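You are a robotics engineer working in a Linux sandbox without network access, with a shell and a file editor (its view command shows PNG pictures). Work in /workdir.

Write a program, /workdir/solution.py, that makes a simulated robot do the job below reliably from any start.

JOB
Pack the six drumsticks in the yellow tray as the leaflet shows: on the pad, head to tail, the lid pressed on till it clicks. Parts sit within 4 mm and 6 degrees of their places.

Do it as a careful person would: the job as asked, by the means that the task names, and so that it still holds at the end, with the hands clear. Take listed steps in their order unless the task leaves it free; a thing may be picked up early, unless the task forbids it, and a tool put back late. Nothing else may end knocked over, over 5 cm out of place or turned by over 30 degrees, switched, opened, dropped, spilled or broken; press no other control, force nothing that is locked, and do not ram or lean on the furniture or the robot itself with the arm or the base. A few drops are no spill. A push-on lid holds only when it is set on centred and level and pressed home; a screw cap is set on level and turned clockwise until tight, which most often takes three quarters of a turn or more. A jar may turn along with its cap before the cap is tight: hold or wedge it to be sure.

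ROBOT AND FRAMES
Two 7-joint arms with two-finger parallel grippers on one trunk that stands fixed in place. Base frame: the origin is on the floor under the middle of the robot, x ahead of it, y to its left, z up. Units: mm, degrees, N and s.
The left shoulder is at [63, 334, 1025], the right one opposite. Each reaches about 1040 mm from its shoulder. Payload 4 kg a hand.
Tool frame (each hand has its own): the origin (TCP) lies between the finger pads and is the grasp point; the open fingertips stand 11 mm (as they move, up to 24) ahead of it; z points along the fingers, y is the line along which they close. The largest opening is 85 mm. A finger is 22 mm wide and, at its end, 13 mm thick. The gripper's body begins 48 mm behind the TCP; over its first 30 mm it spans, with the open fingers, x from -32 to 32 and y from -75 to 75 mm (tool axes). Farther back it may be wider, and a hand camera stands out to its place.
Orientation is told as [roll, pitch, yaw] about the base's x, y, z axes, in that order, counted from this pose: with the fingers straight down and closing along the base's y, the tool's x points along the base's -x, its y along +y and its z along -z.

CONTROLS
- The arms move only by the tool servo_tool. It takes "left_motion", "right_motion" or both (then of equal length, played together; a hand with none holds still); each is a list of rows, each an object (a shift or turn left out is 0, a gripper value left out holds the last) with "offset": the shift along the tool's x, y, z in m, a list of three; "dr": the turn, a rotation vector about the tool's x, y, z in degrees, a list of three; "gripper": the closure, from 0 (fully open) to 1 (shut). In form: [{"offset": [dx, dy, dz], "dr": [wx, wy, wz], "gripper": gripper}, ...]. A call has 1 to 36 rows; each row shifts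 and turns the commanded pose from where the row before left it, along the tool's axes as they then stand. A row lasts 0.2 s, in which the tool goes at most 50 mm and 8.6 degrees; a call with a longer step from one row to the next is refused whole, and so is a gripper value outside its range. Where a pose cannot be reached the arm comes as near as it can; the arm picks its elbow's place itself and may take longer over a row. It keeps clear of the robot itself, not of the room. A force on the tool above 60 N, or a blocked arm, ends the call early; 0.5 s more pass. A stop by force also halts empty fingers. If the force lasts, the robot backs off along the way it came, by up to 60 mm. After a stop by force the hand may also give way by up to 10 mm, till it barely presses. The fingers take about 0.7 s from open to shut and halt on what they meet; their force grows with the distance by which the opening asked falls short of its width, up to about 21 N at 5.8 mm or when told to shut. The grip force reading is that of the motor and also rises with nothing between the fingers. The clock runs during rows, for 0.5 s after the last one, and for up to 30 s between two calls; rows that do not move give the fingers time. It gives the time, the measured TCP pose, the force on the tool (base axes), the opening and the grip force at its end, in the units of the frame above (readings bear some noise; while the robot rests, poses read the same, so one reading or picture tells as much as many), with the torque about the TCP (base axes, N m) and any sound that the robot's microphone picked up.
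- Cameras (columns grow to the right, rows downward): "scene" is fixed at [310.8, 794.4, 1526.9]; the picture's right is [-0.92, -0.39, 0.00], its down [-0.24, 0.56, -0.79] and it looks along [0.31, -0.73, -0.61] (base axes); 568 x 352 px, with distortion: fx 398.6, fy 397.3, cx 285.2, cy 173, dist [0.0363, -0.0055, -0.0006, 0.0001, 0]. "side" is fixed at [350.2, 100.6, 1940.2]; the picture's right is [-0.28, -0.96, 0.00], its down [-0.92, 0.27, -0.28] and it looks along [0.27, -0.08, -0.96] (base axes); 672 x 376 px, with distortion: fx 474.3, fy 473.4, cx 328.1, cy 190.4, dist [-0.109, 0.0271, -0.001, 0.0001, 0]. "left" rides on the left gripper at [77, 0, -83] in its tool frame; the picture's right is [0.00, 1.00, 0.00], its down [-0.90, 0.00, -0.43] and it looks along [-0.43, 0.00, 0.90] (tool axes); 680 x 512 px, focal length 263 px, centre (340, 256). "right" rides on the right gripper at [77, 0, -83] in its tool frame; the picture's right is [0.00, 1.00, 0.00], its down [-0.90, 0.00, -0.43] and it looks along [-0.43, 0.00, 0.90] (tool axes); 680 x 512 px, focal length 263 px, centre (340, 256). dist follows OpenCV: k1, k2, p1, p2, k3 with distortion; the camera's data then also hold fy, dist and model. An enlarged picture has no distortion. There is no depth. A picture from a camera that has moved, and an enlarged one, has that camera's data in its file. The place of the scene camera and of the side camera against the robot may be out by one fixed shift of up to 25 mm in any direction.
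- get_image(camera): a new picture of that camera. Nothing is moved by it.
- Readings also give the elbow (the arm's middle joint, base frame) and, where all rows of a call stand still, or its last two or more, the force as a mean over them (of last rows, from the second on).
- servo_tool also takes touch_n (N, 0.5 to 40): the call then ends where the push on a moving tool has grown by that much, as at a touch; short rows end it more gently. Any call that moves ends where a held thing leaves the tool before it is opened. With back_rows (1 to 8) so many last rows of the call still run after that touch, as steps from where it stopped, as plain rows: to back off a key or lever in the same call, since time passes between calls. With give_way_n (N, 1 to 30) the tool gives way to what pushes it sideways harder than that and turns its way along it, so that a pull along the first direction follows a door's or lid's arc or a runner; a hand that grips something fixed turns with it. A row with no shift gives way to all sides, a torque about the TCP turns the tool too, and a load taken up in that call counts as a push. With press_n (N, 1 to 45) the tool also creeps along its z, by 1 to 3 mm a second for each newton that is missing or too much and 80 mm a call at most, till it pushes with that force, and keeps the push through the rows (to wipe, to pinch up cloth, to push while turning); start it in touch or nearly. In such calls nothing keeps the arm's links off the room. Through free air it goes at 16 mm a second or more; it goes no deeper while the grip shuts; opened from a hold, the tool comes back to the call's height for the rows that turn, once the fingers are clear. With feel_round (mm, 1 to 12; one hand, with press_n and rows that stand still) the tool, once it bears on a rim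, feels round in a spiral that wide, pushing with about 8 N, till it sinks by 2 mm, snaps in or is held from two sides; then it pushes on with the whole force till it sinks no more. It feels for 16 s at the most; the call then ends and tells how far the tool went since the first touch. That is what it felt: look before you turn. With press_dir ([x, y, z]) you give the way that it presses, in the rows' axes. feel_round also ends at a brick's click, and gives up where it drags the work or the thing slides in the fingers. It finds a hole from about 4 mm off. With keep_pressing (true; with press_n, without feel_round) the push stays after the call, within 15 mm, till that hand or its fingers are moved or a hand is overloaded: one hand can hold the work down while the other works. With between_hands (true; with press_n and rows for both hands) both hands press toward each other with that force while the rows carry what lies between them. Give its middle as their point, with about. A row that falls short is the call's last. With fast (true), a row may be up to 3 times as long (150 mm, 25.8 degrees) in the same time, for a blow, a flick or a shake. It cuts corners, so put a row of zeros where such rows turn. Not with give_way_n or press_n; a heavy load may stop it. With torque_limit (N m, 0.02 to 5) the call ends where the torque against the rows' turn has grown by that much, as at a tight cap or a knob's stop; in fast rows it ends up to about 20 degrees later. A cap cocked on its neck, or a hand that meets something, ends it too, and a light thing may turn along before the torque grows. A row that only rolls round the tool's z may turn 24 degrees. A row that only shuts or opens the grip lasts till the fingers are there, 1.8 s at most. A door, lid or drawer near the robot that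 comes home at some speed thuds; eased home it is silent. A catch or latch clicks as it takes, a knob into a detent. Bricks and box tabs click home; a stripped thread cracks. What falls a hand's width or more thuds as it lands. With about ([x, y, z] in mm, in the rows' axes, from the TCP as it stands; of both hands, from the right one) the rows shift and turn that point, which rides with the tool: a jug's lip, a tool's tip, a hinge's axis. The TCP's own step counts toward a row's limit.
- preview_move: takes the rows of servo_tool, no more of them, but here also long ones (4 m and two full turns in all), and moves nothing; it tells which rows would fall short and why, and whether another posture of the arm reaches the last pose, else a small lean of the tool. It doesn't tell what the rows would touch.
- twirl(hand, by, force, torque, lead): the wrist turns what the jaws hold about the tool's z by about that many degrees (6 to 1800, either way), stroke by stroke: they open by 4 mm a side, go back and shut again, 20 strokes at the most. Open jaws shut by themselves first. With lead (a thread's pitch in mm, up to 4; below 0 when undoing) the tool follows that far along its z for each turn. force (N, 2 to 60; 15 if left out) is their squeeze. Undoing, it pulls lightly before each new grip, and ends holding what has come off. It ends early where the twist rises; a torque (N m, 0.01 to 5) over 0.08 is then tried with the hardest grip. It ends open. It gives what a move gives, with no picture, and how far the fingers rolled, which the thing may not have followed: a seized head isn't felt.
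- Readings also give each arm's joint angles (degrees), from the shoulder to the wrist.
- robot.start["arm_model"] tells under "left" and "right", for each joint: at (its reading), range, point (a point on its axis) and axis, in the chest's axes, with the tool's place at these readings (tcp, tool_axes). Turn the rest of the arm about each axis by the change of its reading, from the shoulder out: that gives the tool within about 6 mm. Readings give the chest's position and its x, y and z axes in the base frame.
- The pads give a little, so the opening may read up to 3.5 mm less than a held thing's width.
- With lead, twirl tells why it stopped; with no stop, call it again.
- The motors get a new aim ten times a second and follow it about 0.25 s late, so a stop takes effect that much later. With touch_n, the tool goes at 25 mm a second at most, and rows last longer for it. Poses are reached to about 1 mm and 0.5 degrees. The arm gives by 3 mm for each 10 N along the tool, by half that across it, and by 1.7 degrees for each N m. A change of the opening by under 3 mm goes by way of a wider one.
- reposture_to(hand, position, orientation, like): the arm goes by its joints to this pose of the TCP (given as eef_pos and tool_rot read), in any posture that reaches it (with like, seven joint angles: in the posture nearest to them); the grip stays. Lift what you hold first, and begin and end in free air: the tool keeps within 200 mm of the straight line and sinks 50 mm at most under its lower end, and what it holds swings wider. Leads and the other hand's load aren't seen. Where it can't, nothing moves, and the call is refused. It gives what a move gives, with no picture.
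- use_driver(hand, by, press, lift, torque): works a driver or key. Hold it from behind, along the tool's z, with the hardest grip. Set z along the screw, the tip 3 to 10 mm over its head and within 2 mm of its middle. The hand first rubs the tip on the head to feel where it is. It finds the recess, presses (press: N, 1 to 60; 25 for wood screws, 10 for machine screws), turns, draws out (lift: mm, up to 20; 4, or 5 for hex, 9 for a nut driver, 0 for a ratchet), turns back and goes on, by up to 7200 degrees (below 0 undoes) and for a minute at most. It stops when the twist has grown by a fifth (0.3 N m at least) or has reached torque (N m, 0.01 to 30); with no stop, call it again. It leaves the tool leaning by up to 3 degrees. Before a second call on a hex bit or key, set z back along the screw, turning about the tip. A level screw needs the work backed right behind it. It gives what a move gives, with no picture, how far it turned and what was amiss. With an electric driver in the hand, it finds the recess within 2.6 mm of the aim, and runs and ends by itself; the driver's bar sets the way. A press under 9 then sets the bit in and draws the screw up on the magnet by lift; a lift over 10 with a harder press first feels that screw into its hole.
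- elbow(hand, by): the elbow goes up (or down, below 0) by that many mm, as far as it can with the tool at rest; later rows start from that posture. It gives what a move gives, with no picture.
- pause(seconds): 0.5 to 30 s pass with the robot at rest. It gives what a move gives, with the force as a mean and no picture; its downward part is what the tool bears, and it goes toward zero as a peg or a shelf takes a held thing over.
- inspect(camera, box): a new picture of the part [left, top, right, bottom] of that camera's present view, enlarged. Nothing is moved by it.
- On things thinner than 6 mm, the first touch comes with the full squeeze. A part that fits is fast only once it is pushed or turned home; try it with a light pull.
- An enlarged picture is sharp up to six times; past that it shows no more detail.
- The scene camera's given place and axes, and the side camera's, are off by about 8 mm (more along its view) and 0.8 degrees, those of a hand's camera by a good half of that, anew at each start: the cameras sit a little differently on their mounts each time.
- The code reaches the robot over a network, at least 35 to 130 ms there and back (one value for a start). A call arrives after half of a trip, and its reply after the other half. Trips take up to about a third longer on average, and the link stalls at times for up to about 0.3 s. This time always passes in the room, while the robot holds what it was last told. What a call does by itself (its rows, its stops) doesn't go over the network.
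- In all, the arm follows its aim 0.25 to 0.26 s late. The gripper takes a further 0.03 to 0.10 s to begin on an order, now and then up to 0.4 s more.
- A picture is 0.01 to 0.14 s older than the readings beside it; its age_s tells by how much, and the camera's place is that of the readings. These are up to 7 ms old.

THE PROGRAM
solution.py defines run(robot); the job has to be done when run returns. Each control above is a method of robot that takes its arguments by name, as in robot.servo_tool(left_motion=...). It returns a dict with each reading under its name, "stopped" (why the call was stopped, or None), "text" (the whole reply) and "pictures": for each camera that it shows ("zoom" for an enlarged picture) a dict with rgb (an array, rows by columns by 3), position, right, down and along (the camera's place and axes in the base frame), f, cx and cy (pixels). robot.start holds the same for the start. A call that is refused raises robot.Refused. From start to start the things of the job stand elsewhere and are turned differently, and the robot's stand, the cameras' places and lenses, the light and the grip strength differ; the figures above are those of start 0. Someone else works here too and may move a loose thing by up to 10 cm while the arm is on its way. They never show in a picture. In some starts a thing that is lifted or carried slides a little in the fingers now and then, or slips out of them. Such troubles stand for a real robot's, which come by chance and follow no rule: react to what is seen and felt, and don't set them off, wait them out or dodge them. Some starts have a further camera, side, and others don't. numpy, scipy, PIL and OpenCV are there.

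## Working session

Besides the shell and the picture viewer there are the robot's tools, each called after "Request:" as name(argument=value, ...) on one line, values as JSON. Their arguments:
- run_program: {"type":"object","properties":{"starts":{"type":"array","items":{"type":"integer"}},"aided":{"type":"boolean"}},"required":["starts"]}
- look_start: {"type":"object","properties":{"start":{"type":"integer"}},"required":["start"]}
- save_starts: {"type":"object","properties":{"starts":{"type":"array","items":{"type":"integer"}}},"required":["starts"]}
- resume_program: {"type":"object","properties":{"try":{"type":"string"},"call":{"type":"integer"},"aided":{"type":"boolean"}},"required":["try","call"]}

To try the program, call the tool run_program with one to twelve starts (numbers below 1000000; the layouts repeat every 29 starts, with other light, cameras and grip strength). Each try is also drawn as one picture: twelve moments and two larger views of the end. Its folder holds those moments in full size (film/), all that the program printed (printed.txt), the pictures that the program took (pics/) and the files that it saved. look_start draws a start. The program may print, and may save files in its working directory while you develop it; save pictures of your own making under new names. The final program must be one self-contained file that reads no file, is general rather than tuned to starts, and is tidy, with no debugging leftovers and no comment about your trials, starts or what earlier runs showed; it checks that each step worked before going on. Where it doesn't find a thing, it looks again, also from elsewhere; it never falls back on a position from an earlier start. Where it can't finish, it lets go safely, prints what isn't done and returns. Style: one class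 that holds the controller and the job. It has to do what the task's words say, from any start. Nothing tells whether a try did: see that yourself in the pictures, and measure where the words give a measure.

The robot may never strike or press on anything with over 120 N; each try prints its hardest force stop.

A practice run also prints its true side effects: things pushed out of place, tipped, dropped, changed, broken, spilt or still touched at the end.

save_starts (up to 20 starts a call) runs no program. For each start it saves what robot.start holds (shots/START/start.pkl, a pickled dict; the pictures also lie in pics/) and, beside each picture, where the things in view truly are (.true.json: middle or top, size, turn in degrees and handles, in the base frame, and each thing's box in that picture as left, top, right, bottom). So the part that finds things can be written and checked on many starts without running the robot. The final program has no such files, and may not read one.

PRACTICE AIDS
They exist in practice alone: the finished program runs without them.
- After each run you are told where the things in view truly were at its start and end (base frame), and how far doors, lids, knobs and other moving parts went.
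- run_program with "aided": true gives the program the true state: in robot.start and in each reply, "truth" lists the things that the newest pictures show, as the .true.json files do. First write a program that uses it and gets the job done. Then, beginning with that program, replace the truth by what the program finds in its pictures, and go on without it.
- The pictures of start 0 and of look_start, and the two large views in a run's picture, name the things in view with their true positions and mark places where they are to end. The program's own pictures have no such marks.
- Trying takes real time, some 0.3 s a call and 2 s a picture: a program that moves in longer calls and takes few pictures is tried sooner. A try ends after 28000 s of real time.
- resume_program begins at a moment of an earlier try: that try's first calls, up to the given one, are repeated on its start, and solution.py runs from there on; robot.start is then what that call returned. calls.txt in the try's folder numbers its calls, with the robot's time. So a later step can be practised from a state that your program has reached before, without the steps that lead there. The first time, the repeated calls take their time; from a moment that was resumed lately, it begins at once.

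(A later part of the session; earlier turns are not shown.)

View /workdir/view/side0.png

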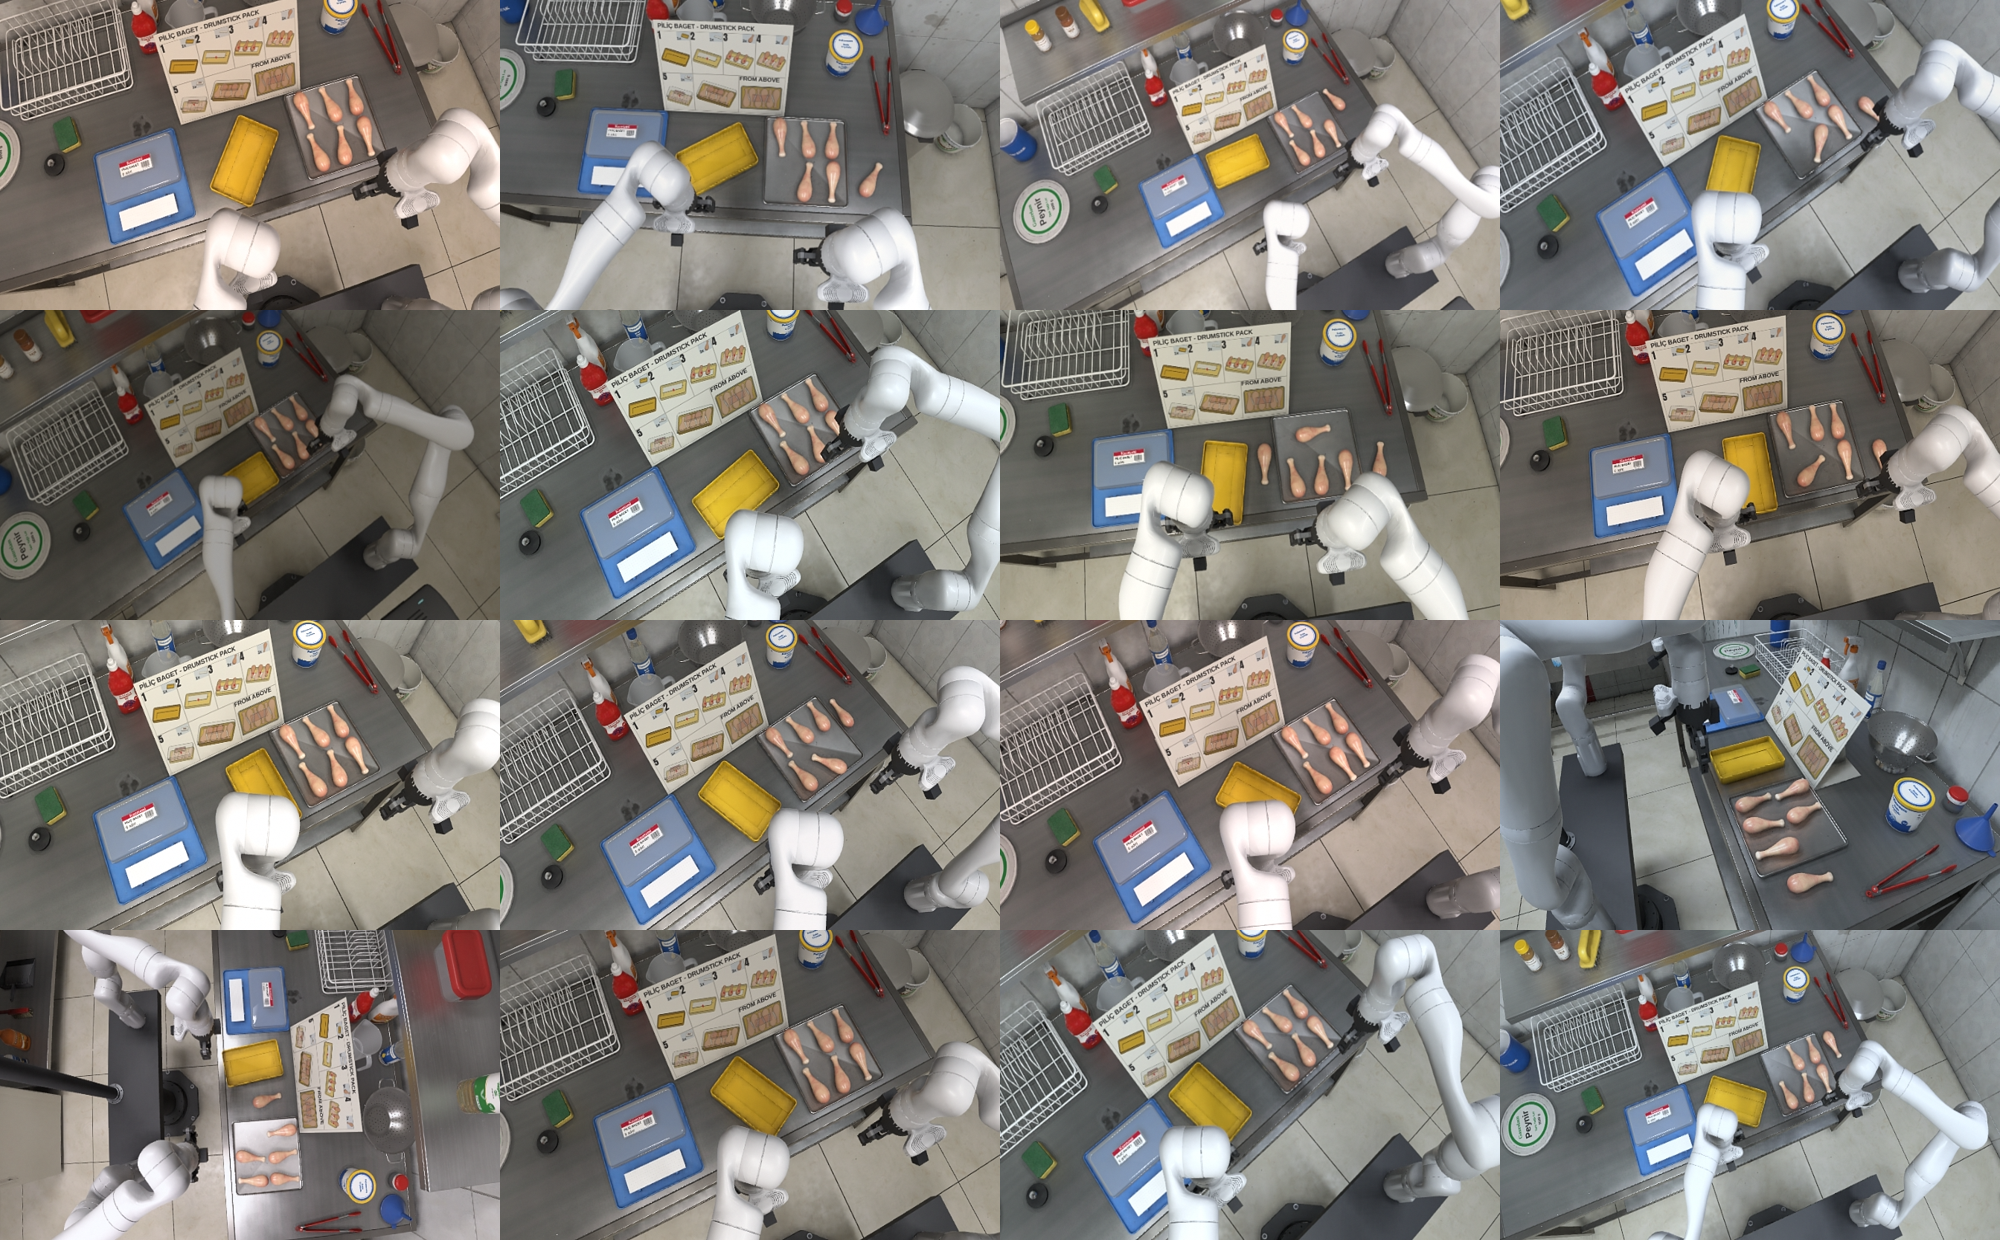

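View /workdir/view/scene0.png

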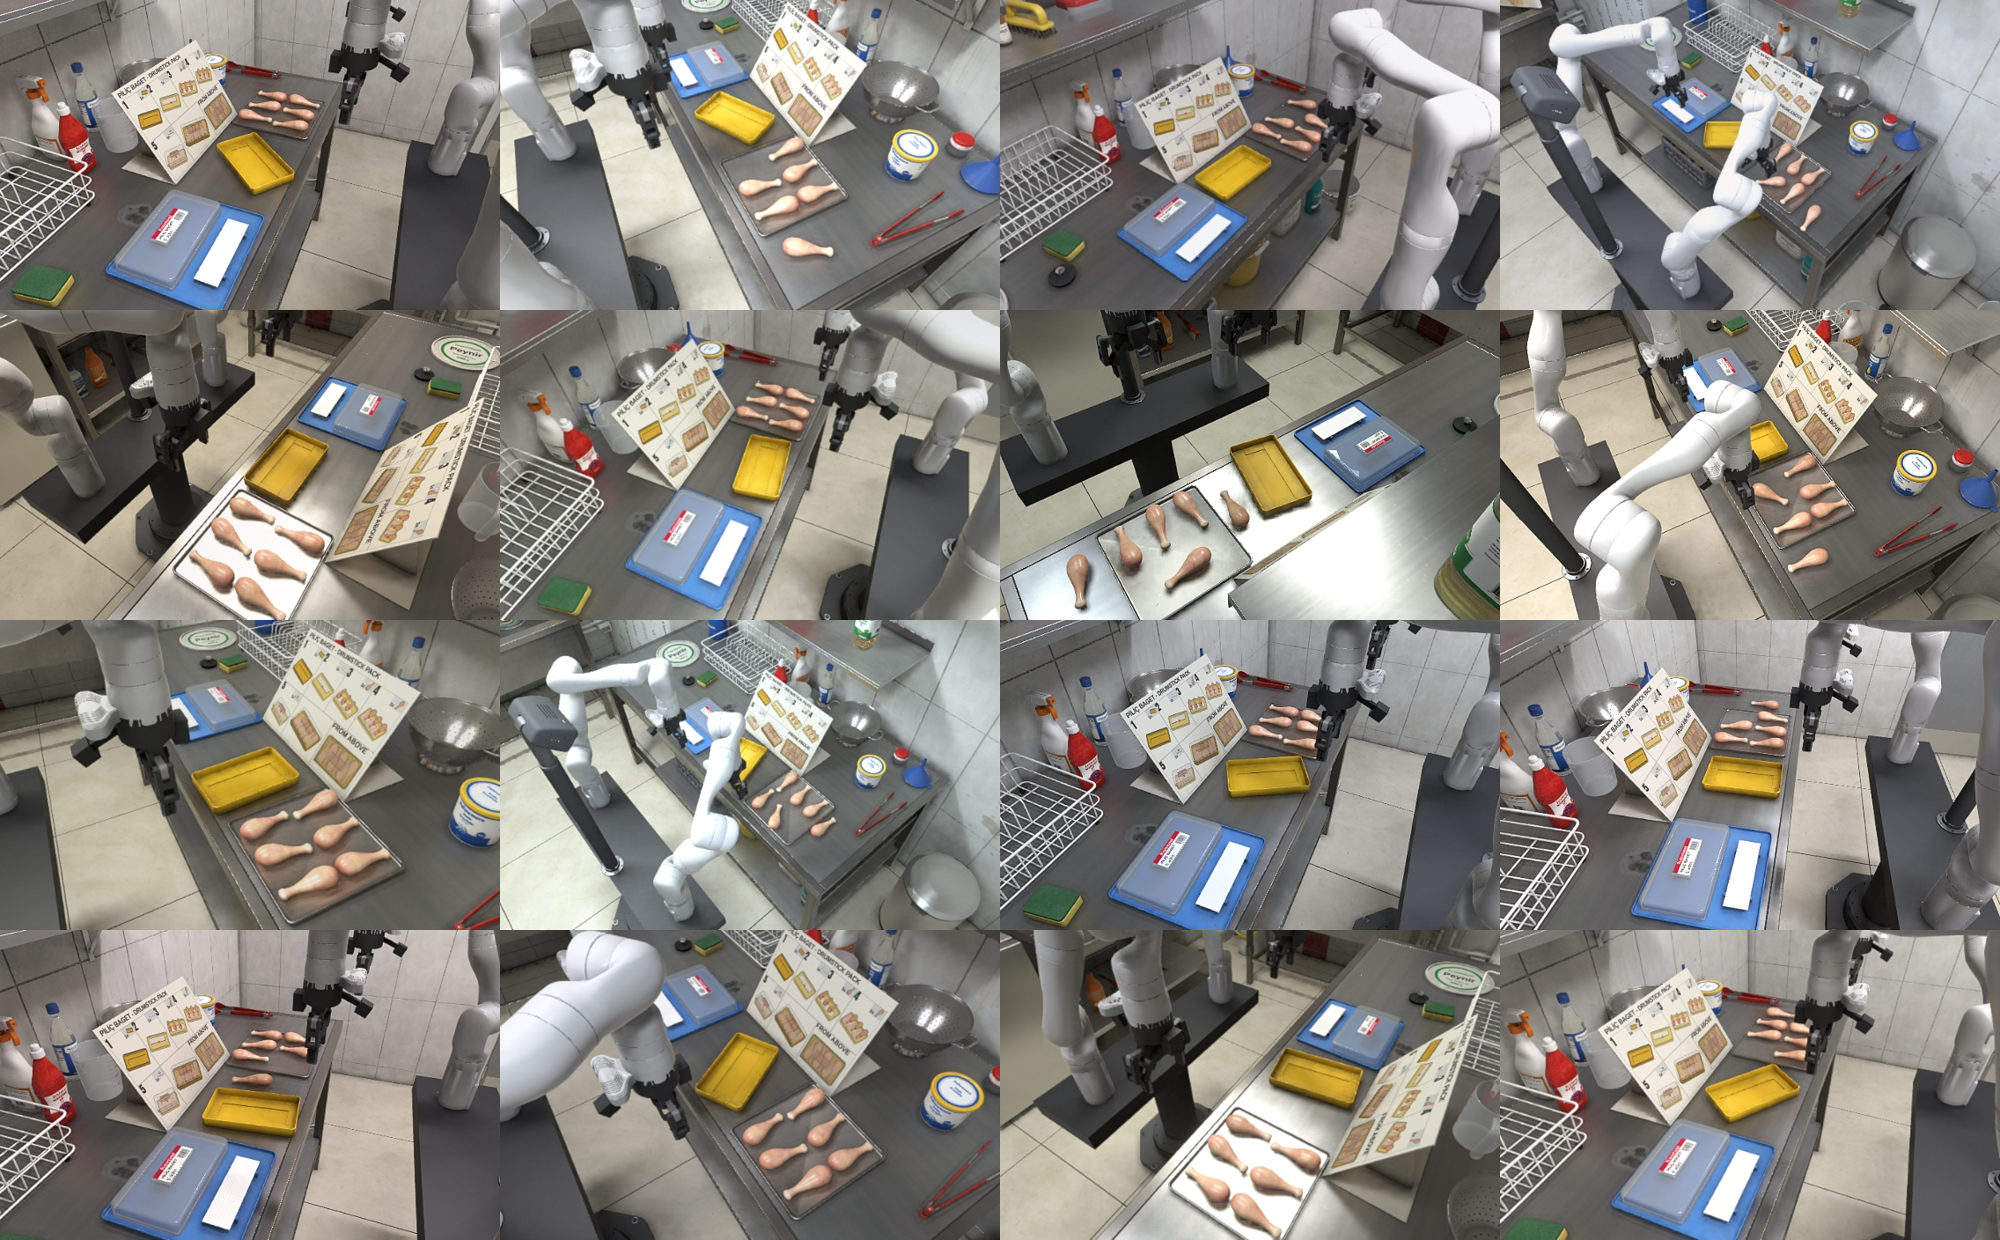

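```bash
cd /workdir; mkdir -p dev; cat > dev/base.py <<'EOF'
import numpy as np, cv2, pickle
from scipy.spatial.transform import Rotation as Rot
R0 = np.diag([-1.0, 1.0, -1.0])
def rot(rpy): return Rot.from_euler('xyz', rpy, degrees=True).as_matrix() @ R0
def down(yaw, pitch=0, roll=0): return Rot.from_euler('xyz', [roll, pitch, yaw], degrees=True).as_matrix() @ R0
class B:
    def __init__(s, robot):
        s.r = robot; s.st = robot.start; s.n = 0
        s.cmd = {h: s.pose(h) for h in ('left', 'right')}
    def pose(s, h): return np.array(s.st[h+'_eef_pos'], float), rot(s.st[h+'_tool_rot'])
    def rows(s, h, p, R=None, g=None, step=45, turn=8):
        p0, Ra = s.pose(h)
        R = Ra if R is None else R
        p = np.array(p, float)
        w = Rot.from_matrix(Ra.T @ R).as_rotvec(degrees=True)
        n = int(max(1, np.ceil(np.linalg.norm(p-p0)/step), np.ceil(np.linalg.norm(w)/turn)))
        out = []; Rc = Ra
        for i in range(n):
            row = {'offset': list(Rc.T @ (p-p0)/n/1000), 'dr': list(w/n)}
            if g is not None: row['gripper'] = g
            out.append(row); Rc = Rc @ Rot.from_rotvec(w/n, degrees=True).as_matrix()
        return out
    def go(s, h, p, R=None, g=None, step=45, turn=8, **kw):
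        rows = s.rows(h, p, R, g, step, turn)
        while rows:
            s.st = s.r.servo_tool(**{h+'_motion': rows[:36]}, **kw); rows = rows[36:]
            if s.st['stopped']: break
        s.say(h, p)
        return s.st
    def say(s, h, p=None):
        t = s.st
        print(h, 'to', None if p is None else np.round(p,1), '->', t[h+'_eef_pos'], t[h+'_tool_rot'], 'F', t[h+'_ft_force'], 'T', t[h+'_torque'], 'w', t[h+'_gripper_width'], t[h+'_grip_force'], 'J', t[h+'_joint angles'], 'stop', t['stopped'], 't', t['time'], list(t.get('pictures', {})))
    def grip(s, h, g, n=4):
        s.st = s.r.servo_tool(**{h+'_motion': [{'gripper': g}]*n}); s.say(h); return s.st
    def pic(s, cam, box=None):
        o = s.r.get_image(camera=cam) if box is None else s.r.inspect(camera=cam, box=box)
        return list(o['pictures'].values())[0]
EOF
cat dev/base.py > solution.py; cat >> solution.py <<'EOF'
def run(robot):
    b = B(robot)
    b.go('left', [620, 0, 1150], down(0, -30))
    print(b.st['text'])
    print(b.st.keys())
    p = b.pic('left')
    p = b.pic('left', [170,100,510,356])
    print({k:v for k,v in p.items() if k!='rgb'}, p['rgb'].shape)
    p = b.pic('side', [200,0,420,160])
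    b.go('left', [600, 358, 1050], down(0, 0))
    p = b.pic('left')
    b.go('left', [520, 358, 950], down(0, -20))
    p = b.pic('left')
    b.go('left', [600, 358, 1050], down(0, 0))
    b.go('right', [600, -290, 1000], down(0, 0))
    p = b.pic('right')
    b.go('right', [600, -290, 1100], down(0, 0))
    b.go('right', [650, 26, 1000], down(0, 10))
    p = b.pic('right')
EOF
```

```text
(no output)
```

Request:
run_program(starts=[0], aided=true)

```text
start 0: the program ran to its end; ended at 15 s after 14 calls; force stops 0; side effects: none; picture: runs/003_start0/film.png
truly, at the start (base frame, mm): yellow meat tray middle [617.0, 26.0, 855.0], turned -38.0 degrees; white soaker pad middle [554.0, 358.0, 859.0], turned -88.0 degrees; chicken drumstick middle [576.0, -207.0, 862.0], turned 7.0 degrees; chicken drumstick middle [574.0, -295.0, 862.0], turned -12.0 degrees; chicken drumstick middle [578.0, -382.0, 862.0], turned 176.0 degrees; chicken drumstick middle [710.0, -209.0, 862.0], turned -174.0 degrees; chicken drumstick middle [708.0, -297.0, 862.0], turned 9.0 degrees; chicken drumstick middle [709.0, -384.0, 862.0], turned -6.0 degrees; clear pack lid middle [689.0, 363.0, 867.0], turned -88.0 degrees; steel chicken tray middle [642.0, -295.0, 846.0], turned -90.0 degrees
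truly, at the end (base frame, mm): yellow meat tray middle [617.0, 26.0, 855.0], turned -38.0 degrees; white soaker pad middle [554.0, 358.0, 859.0], turned -88.0 degrees; chicken drumstick middle [576.0, -207.0, 862.0], turned 7.0 degrees; chicken drumstick middle [574.0, -295.0, 862.0], turned -12.0 degrees; chicken drumstick middle [578.0, -382.0, 862.0], turned 176.0 degrees; chicken drumstick middle [710.0, -209.0, 862.0], turned -174.0 degrees; chicken drumstick middle [708.0, -297.0, 862.0], turned 9.0 degrees; chicken drumstick middle [709.0, -384.0, 862.0], turned -6.0 degrees; clear pack lid middle [689.0, 363.0, 867.0], turned -88.0 degrees; blue parts tray middle [639.0, 361.0, 849.0], turned -88.0 degrees; drumstick pack leaflet middle [882.0, -10.0, 973.0], turned -90.0 degrees; steel chicken tray middle [642.0, -295.0, 846.0], turned -90.0 degrees; sink plug middle [780.0, 640.0, 858.0], turned 0.0 degrees; sponge middle [860.0, 580.0, 856.0]
l_rot: [0.0, -30.1, 0.2]
left_ft_force: [0.2, -0.5, -0.5]
left_torque: [0.01, 0.02, 0.01]
left_gripper_width: 85.3
left_grip_force: 0.1
left_joint angles: [40.6, 29.9, 3.5, 54.9, 17.2, 71.6, 139.8]
left_elbow: [222.1, 196.8, 1387.3]
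right_eef_pos: [396.5, -233.2, 1153.2]
right_tool_rot: [0.0, -0.1, 0.0]
right_ft_force: [-0.2, -0.3, 0.6]
right_torque: [0.03, 0.01, 0.01]
right_gripper_width: 85.5
right_grip_force: 0.1
right_joint angles: [-40.2, 15.8, -75.0, 80.2, 15.3, 95.3, 147.2]
right_elbow: [134.9, -407.4, 1431.1]
left joints allow a turn about the tool's z of: [40.0, -350.0]
chest position: [0.1, -0.1, 1024.8]
chest axes: [[1.0, 0.0, 0.0], [0.0, 1.0, 0.0], [0.0, 0.0, 1.0]]
dict_keys(['stopped', 'text', 'time', 'left_eef_pos', 'left_tool_rot', 'left_ft_force', 'left_torque', 'left_gripper_width', 'left_grip_force', 'left_joint angles', 'left_elbow', 'right_eef_pos', 'right_tool_rot', 'right_ft_force', 'right_torque', 'right_gripper_width', 'right_grip_force', 'right_joint angles', 'right_elbow', "left joints allow a turn about the tool's z of", 'chest position', 'chest axes', 'truth', 'pictures'])
{'position': array([ 514.1,    1.2, 1184.3]), 'right': array([-2.3e-03,  1.0e+00, -3.0e-04]), 'down': array([0.5646, 0.0015, 0.8253]), 'along': array([ 0.8253,  0.0017, -0.5646]), 'f': 525.3, 'cx': 340.0, 'cy': 312.0, 'age_s': 0.042} (512, 680, 3)
left to [ 600  358 1050] -> [598.2, 359.2, 1052.8] [-0.3, -0.1, -0.1] F [0.9, -0.1, 0.6] T [0.04, 0.01, 0.01] w 85.3 0.1 J [-13.9, 34.0, -21.2, 60.4, 11.3, 87.3, 175.7] stop None t 5.0 []
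left to [520 358 950] -> [521.2, 355.0, 950.0] [0.2, -19.9, 0.0] F [-0.8, 0.9, -0.7] T [-0.06, -0.03, 0.02] w 85.3 0.0 J [-39.5, 21.0, -46.2, 111.4, 27.6, 36.3, 158.0] stop None t 6.7 []
left to [ 600  358 1050] -> [602.0, 358.2, 1046.9] [-0.3, -0.1, -0.1] F [0.3, 0.2, -0.5] T [-0.01, -0.01, 0.03] w 85.3 0.1 J [-23.2, 38.9, -43.8, 60.0, 25.5, 89.6, 166.5] stop None t 8.4 []
right to [ 600 -290 1000] -> [600.9, -290.0, 1000.8] [0.0, -0.1, 0.0] F [-0.1, 0.9, 0.9] T [0.01, 0.0, -0.02] w 85.5 0.0 J [-22.0, 45.0, -57.9, 66.5, 36.9, 86.3, 150.8] stop None t 11.0 []
right to [ 600 -290 1100] -> [600.5, -290.9, 1099.0] [0.0, 0.2, 0.0] F [-0.3, 0.3, 0.5] T [-0.02, 0.03, -0.01] w 85.5 0.0 J [-17.2, 42.1, -57.6, 49.8, 35.3, 102.0, 156.0] stop None t 13.1 []
right to [ 650   26 1000] -> [632.2, -68.2, 1029.6] [0.0, 6.9, 0.1] F [-0.5, -0.9, -0.2] T [0.01, -0.01, 0.01] w 85.5 0.0 J [20.6, 63.2, -48.4, 8.3, 42.2, 117.2, 151.4] stop None t 15.2 []
```

```bash
cd /workdir; ls -R runs/003_start0; cat runs/003_start0/calls.txt; head -c 1500 runs/003_start0/printed.txt
```

```text
runs/003_start0:
calls.txt
film
film.png
pics
printed.txt
solution.py

runs/003_start0/film:
00_0s.png
01_0s.png
02_5s.png
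03_5s.png
04_5s.png
05_5s.png
06_11s.png
07_11s.png
08_11s.png
09_11s.png
10_15s.png
11_15s.png

runs/003_start0/pics:
000_left.json
000_left.png
000_right.json
000_right.png
000_scene.json
000_scene.png
000_side.json
000_side.png
002_left.json
002_left.png
003_zoom.json
003_zoom.png
004_zoom.json
004_zoom.png
007_left.json
007_left.png
009_left.json
009_left.png
013_right.json
013_right.png
016_right.json
016_right.png
1 2.2 s servo_tool
2 2.3 s get_image
3 2.5 s inspect
4 2.6 s inspect
5 5.0 s servo_tool
6 5.1 s get_image
7 6.7 s servo_tool
8 6.8 s get_image
9 8.4 s servo_tool
10 11.0 s servo_tool
11 11.1 s get_image
12 13.1 s servo_tool
13 15.2 s servo_tool
14 15.3 s get_image
left to [ 620    0 1150] -> [621.7, 0.8, 1150.3] [0.0, -30.1, 0.2] F [0.2, -0.5, -0.5] T [0.01, 0.02, 0.01] w 85.3 0.1 J [40.6, 29.9, 3.5, 54.9, 17.2, 71.6, 139.8] stop None t 2.2 []
time: 2.2
left_eef_pos: [621.7, 0.8, 1150.3]
left_tool_rot: [0.0, -30.1, 0.2]
left_ft_force: [0.2, -0.5, -0.5]
left_torque: [0.01, 0.02, 0.01]
left_gripper_width: 85.3
left_grip_force: 0.1
left_joint angles: [40.6, 29.9, 3.5, 54.9, 17.2, 71.6, 139.8]
left_elbow: [222.1, 196.8, 1387.3]
right_eef_pos: [396.5, -233.2, 1153.2]
right_tool_rot: [0.0, -0.1, 0.0]
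right_ft_force: [-0.2, -0.3, 0.6]
right_torque: [0.03, 0.01, 0.01]
right_gripper_width: 85.5
right_grip_force: 0.1
right_joint angles: [-40.2, 15.8, -75.0, 80.2, 15.3, 95.3, 147.2]
right_elbow: [134.9, -407.4, 1431.1]
left joints allow a turn about the tool's z of: [40.0, -350.0]
chest position: [0.1, -0.1, 1024.8]
chest axes: [[1.0, 0.0, 0.0], [0.0, 1.0, 0.0], [0.0, 0.0, 1.0]]
dict_keys(['stopped', 'text', 'time', 'left_eef_pos', 'left_tool_rot', 'left_ft_force', 'left_torque', 'left_gripper_width', 'left_grip_force', 'left_joint angles', 'left_elbow', 'right_eef_pos', 'right_tool_rot', 'right_ft_force', 'right_torque', 'right_gripper_width', 'right_grip_force', 'right_joint angles', 'right_elbow', "left joints allow a turn about the tool's z of", 'chest position', 'chest axes', 'truth', 'pictures'])
{'position': array([ 514.1,    1.2, 1184.3]), 'right': array([-2.3e-03,  1.0e+00, -3.0e-04]), 'down': array([0.5646, 0.0015, 0.8253]), 'along': ar
```

View /workdir/runs/003_start0/film.png

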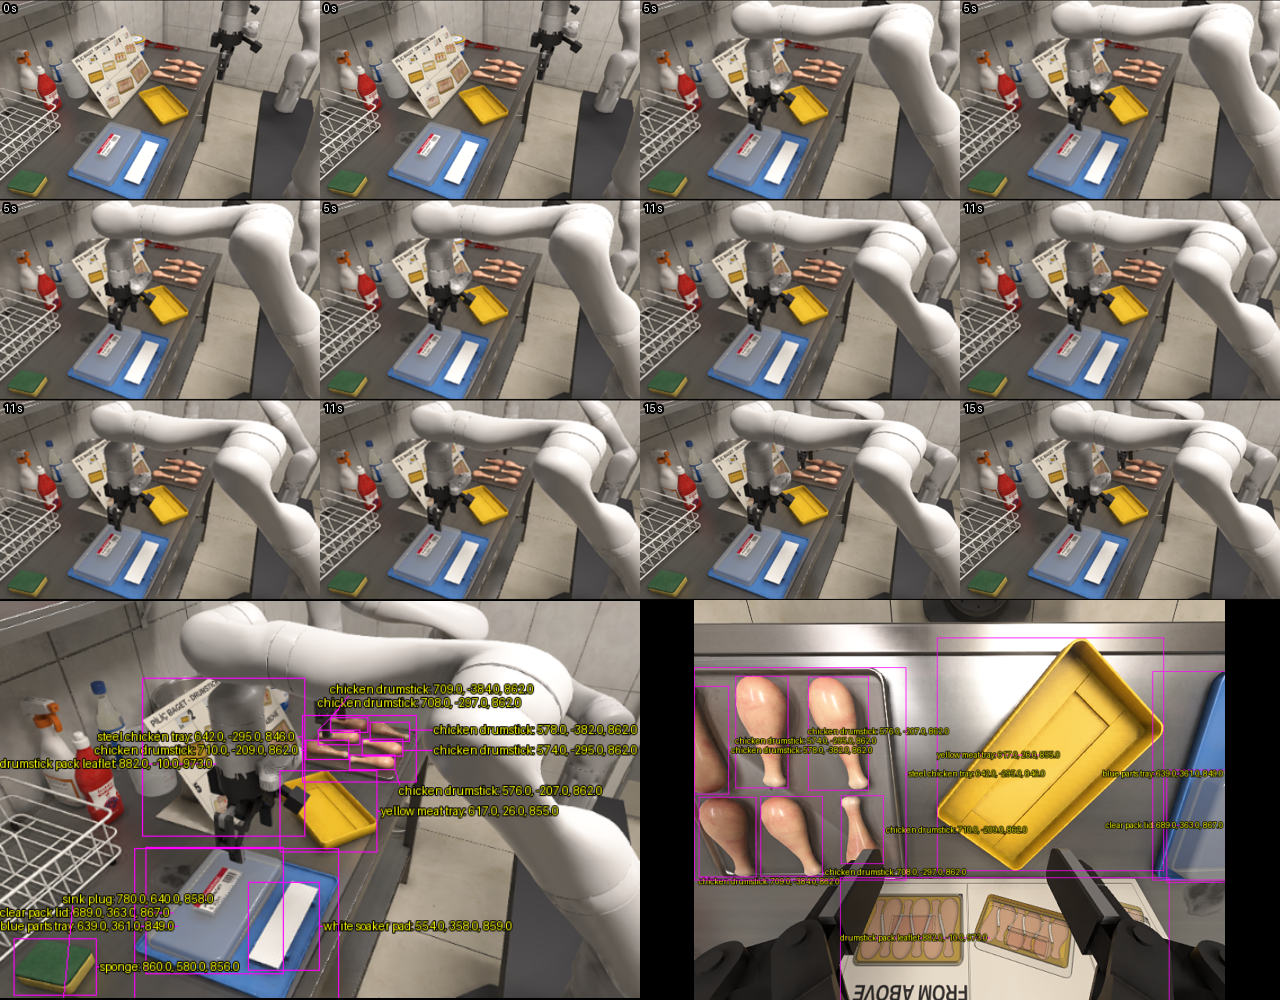

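```bash
cd /workdir; python3 -c "
from PIL import Image
d='runs/003_start0/pics/'
M=Image.new('RGB',(2040,1024))
for k,n in enumerate(['002_left','003_zoom','004_zoom','007_left','009_left','013_right']):
    im=Image.open(d+n+'.png')
    if 'zoom' not in n or k==1: im=im.rotate(180)
    M.paste(im,((k%3)*680,(k//3)*512))
M.save('view/a.png')
"
```

```text
(no output)
```

View /workdir/view/a.png

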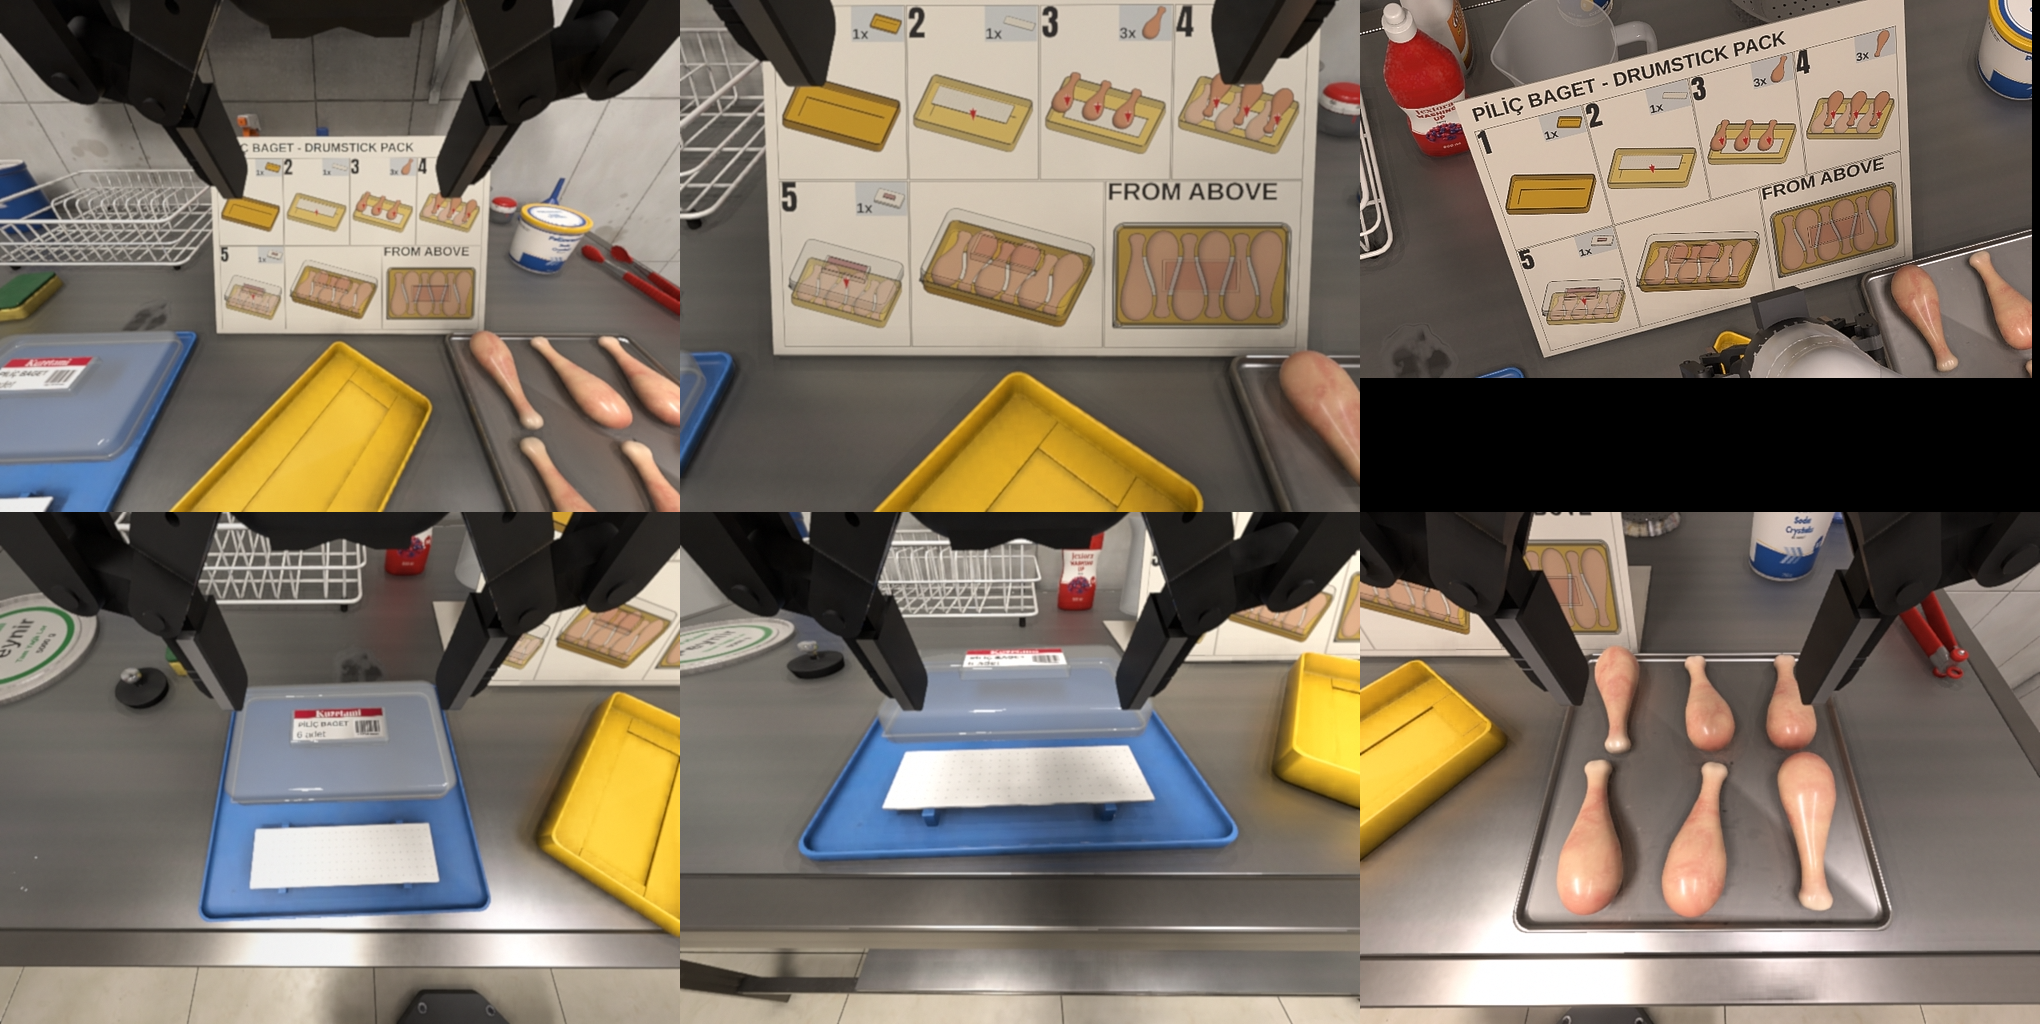

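```bash
cd /workdir; cat dev/base.py > solution.py; cat >> solution.py <<'EOF'
def proj(c, P):
    d = np.array(P, float) - c['position']
    z = d @ c['along']
    return np.array([c['cx'] + c['f']*(d @ c['right'])/z, c['cy'] + c['f']*(d @ c['down'])/z])
def zoomat(b, h, c, P, k):
    u = proj(c, P); w, hh = 340/k, 256/k
    return b.pic(h, [int(u[0]-w), int(u[1]-hh), int(u[0]+w), int(u[1]+hh)])
def run(robot):
    b = B(robot)
    b.go('left', [720, -10, 1150], down(0, -25))
    c = b.pic('left')
    print(b.st['truth'])
    for y in (-145, -10, 125):
        zoomat(b, 'left', c, [835, y, 905], 3.0)
    b.go('left', [790, -10, 1190], down(0, -25))
    c = b.pic('left')
    for y in (-150, -50, 50, 150):
        zoomat(b, 'left', c, [895, y, 1000], 3.0)
    b.go('left', [600, 358, 1100], down(0, 0))
    b.go('left', [560, 363, 930], down(0, -45))
    c = b.pic('left')
    zoomat(b, 'left', c, [689, 363, 880], 3.0)
    zoomat(b, 'left', c, [620, 240, 850], 4.0)
    b.go('left', [660, 363, 1000], down(0, 0))
    c = b.pic('left')
    zoomat(b, 'left', c, [689, 363, 880], 3.0)
    b.go('left', [660, 26, 1000], down(0, 0))
    c = b.pic('left')
    zoomat(b, 'left', c, [617, 26, 850], 2.0)
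    b.go('left', [500, 26, 900], down(0, -40))
    c = b.pic('left')
    zoomat(b, 'left', c, [570, 26, 850], 2.0)
    pickle.dump(b.st['truth'], open('truth.pkl', 'wb'))
EOF
```

```text
(no output)
```

Request:
run_program(starts=[0], aided=true)

```text
start 0: the program ran to its end; ended at 24 s after 25 calls; force stops 0; side effects: none; picture: runs/004_start0/film.png
truly, at the start (base frame, mm): yellow meat tray middle [617.0, 26.0, 855.0], turned -38.0 degrees; white soaker pad middle [554.0, 358.0, 859.0], turned -88.0 degrees; chicken drumstick middle [576.0, -207.0, 862.0], turned 7.0 degrees; chicken drumstick middle [574.0, -295.0, 862.0], turned -12.0 degrees; chicken drumstick middle [578.0, -382.0, 862.0], turned 176.0 degrees; chicken drumstick middle [710.0, -209.0, 862.0], turned -174.0 degrees; chicken drumstick middle [708.0, -297.0, 862.0], turned 9.0 degrees; chicken drumstick middle [709.0, -384.0, 862.0], turned -6.0 degrees; clear pack lid middle [689.0, 363.0, 867.0], turned -88.0 degrees; steel chicken tray middle [642.0, -295.0, 846.0], turned -90.0 degrees
truly, at the end (base frame, mm): yellow meat tray middle [617.0, 26.0, 855.0], turned -38.0 degrees; white soaker pad middle [554.0, 358.0, 859.0], turned -88.0 degrees; chicken drumstick middle [576.0, -207.0, 862.0], turned 7.0 degrees; chicken drumstick middle [574.0, -295.0, 862.0], turned -12.0 degrees; chicken drumstick middle [578.0, -382.0, 862.0], turned 176.0 degrees; chicken drumstick middle [710.0, -209.0, 862.0], turned -174.0 degrees; chicken drumstick middle [708.0, -297.0, 862.0], turned 9.0 degrees; chicken drumstick middle [709.0, -384.0, 862.0], turned -6.0 degrees; clear pack lid middle [689.0, 363.0, 867.0], turned -88.0 degrees; steel chicken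 tray middle [642.0, -295.0, 846.0], turned -90.0 degrees; blue parts tray middle [639.0, 361.0, 849.0], turned -88.0 degrees; drumstick pack leaflet middle [882.0, -10.0, 973.0], turned -90.0 degrees; bucket handle middle [587.0, 0.0, 463.0], turned to 93.0 degrees (shut 93.0, open -93.0)
truly, parts that move: bucket handle turns from 93 (shut) to -93 (open) degrees: 93 at the start, 93 to 93 on the way, 93 at the end
}, {'name': 'chicken drumstick', 'centre': [574.0, -295.0, 862.0], 'size': [125.0, 46.0, 36.0], 'yaw': -12.0, 'tilt': 0, 'foot_top_z': [844.0, 880.0]}, {'name': 'chicken drumstick', 'centre': [578.0, -382.0, 862.0], 'size': [125.0, 46.0, 36.0], 'yaw': 176.0, 'tilt': 0, 'foot_top_z': [844.0, 880.0]}, {'name': 'chicken drumstick', 'centre': [710.0, -209.0, 862.0], 'size': [125.0, 46.0, 36.0], 'yaw': -174.0, 'tilt': 0, 'foot_top_z': [844.0, 880.0]}, {'name': 'chicken drumstick', 'centre': [708.0, -297.0, 862.0], 'size': [125.0, 46.0, 36.0], 'yaw': 9.0, 'tilt': 0, 'foot_top_z': [844.0, 880.0]}, {'name': 'chicken drumstick', 'centre': [709.0, -384.0, 862.0], 'size': [125.0, 46.0, 36.0], 'yaw': -6.0, 'tilt': 0, 'foot_top_z': [844.0, 880.0]}, {'name': 'clear pack lid', 'centre': [689.0, 363.0, 867.0], 'size': [250.0, 152.0, 47.0], 'yaw': -88.0, 'tilt': 0, 'foot_top_z': [844.0, 891.0]}, {'name': 'drumstick pack leaflet', 'centre': [882.0, -10.0, 973.0], 'size': [420.0, 193.0, 265.0], 'yaw': -90.0, 'tilt': 0, 'foot_top_z': [840.0, 1105.0]}, {'name': 'steel chicken tray', 'centre': [642.0, -295.0, 846.0], 'size': [280.0, 280.0, 12.0], 'yaw': -90.0, 'tilt': 0, 'foot_top_z': [840.0, 852.0]}, {'name': 'measuring jug', 'centre': [1060.0, 80.0, 912.0], 'size': [173.0, 120.0, 145.0], 'yaw': -90.0, 'tilt': 0, 'foot_top_z': [840.0, 985.0], 'handles': [[1060.0, 0.0, 920.0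]]}]
left to [ 790  -10 1190] -> [703.0, -1.9, 1149.6] [-0.4, -24.3, 0.2] F [0.9, 0.2, 0.4] T [0.01, 0.01, 0.01] w 85.3 0.1 J [32.6, 55.8, 6.4, 1.1, 6.5, 101.8, 152.4] stop None t 5.7 []
left to [ 600  358 1100] -> [597.5, 357.0, 1100.5] [0.0, -0.1, -0.3] F [-1.0, -0.1, 0.2] T [-0.03, 0.04, -0.02] w 85.3 0.2 J [-13.0, 34.0, -22.2, 51.8, 12.3, 96.0, 175.9] stop None t 10.0 []
left to [560 363 930] -> [560.8, 365.0, 928.0] [0.1, -44.7, -0.1] F [0.4, 1.0, -0.5] T [-0.03, 0.03, 0.01] w 85.3 0.0 J [6.3, 18.7, 16.7, 133.2, 33.8, -19.1, 150.8] stop None t 13.9 []
left to [ 660  363 1000] -> [659.6, 363.7, 1000.1] [-0.2, -0.1, 0.4] F [0.5, -0.3, 0.1] T [0.01, 0.01, -0.02] w 85.3 0.1 J [-19.9, 49.4, -46.1, 50.1, 33.1, 90.7, 165.9] stop None t 17.6 []
left to [ 660   26 1000] -> [657.5, 28.2, 997.2] [0.1, -0.1, -0.1] F [1.9, -0.7, 0.8] T [-0.06, 0.13, -0.03] w 85.3 0.0 J [21.8, 62.1, -40.5, 17.3, 36.4, 104.2, 146.8] stop None t 20.1 []
left to [500  26 900] -> [498.4, 22.8, 903.5] [0.1, -39.9, -0.1] F [0.4, -0.5, -1.1] T [-0.01, 0.03, -0.01] w 85.3 0.1 J [46.5, 29.2, -7.4, 114.4, 77.2, 35.0, 62.1] stop None t 23.5 []
```

```bash
cd /workdir; cat > dev/mont.py <<'EOF'
import sys
from PIL import Image, ImageDraw
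# mont.py out cols scale rot files...
out, cols, sc, rt = sys.argv[1], int(sys.argv[2]), float(sys.argv[3]), int(sys.argv[4])
fs = sys.argv[5:]
ims=[Image.open(f).convert('RGB') for f in fs]
W,H=int(max(i.width for i in ims)*sc),int(max(i.height for i in ims)*sc)
M=Image.new('RGB',(cols*W,((len(fs)+cols-1)//cols)*H))
for k,(f,im) in enumerate(zip(fs,ims)):
    if rt: im=im.rotate(180)
    im=im.resize((int(im.width*sc),int(im.height*sc)),Image.LANCZOS)
    ImageDraw.Draw(im).text((3,3),f.split('/')[-1],fill=(0,255,0))
    M.paste(im,((k%cols)*W,(k//cols)*H))
M.save(out)
EOF
ls runs/004_start0/pics/*.png; Z=(runs/004_start0/pics/*zoom.png); python3 dev/mont.py view/a.png 3 1 1 ${Z[@]:0:6};  python3 dev/mont.py view/b.png 3 1 1 ${Z[@]:6:6}
```

```text
runs/004_start0/pics/000_left.png
runs/004_start0/pics/000_right.png
runs/004_start0/pics/000_scene.png
runs/004_start0/pics/000_side.png
runs/004_start0/pics/002_left.png
runs/004_start0/pics/003_zoom.png
runs/004_start0/pics/004_zoom.png
runs/004_start0/pics/005_zoom.png
runs/004_start0/pics/008_left.png
runs/004_start0/pics/009_zoom.png
runs/004_start0/pics/010_zoom.png
runs/004_start0/pics/011_zoom.png
runs/004_start0/pics/012_zoom.png
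runs/004_start0/pics/016_left.png
runs/004_start0/pics/017_zoom.png
runs/004_start0/pics/018_zoom.png
runs/004_start0/pics/020_left.png
runs/004_start0/pics/021_zoom.png
runs/004_start0/pics/024_left.png
runs/004_start0/pics/025_zoom.png
runs/004_start0/pics/027_left.png
runs/004_start0/pics/028_zoom.png
```

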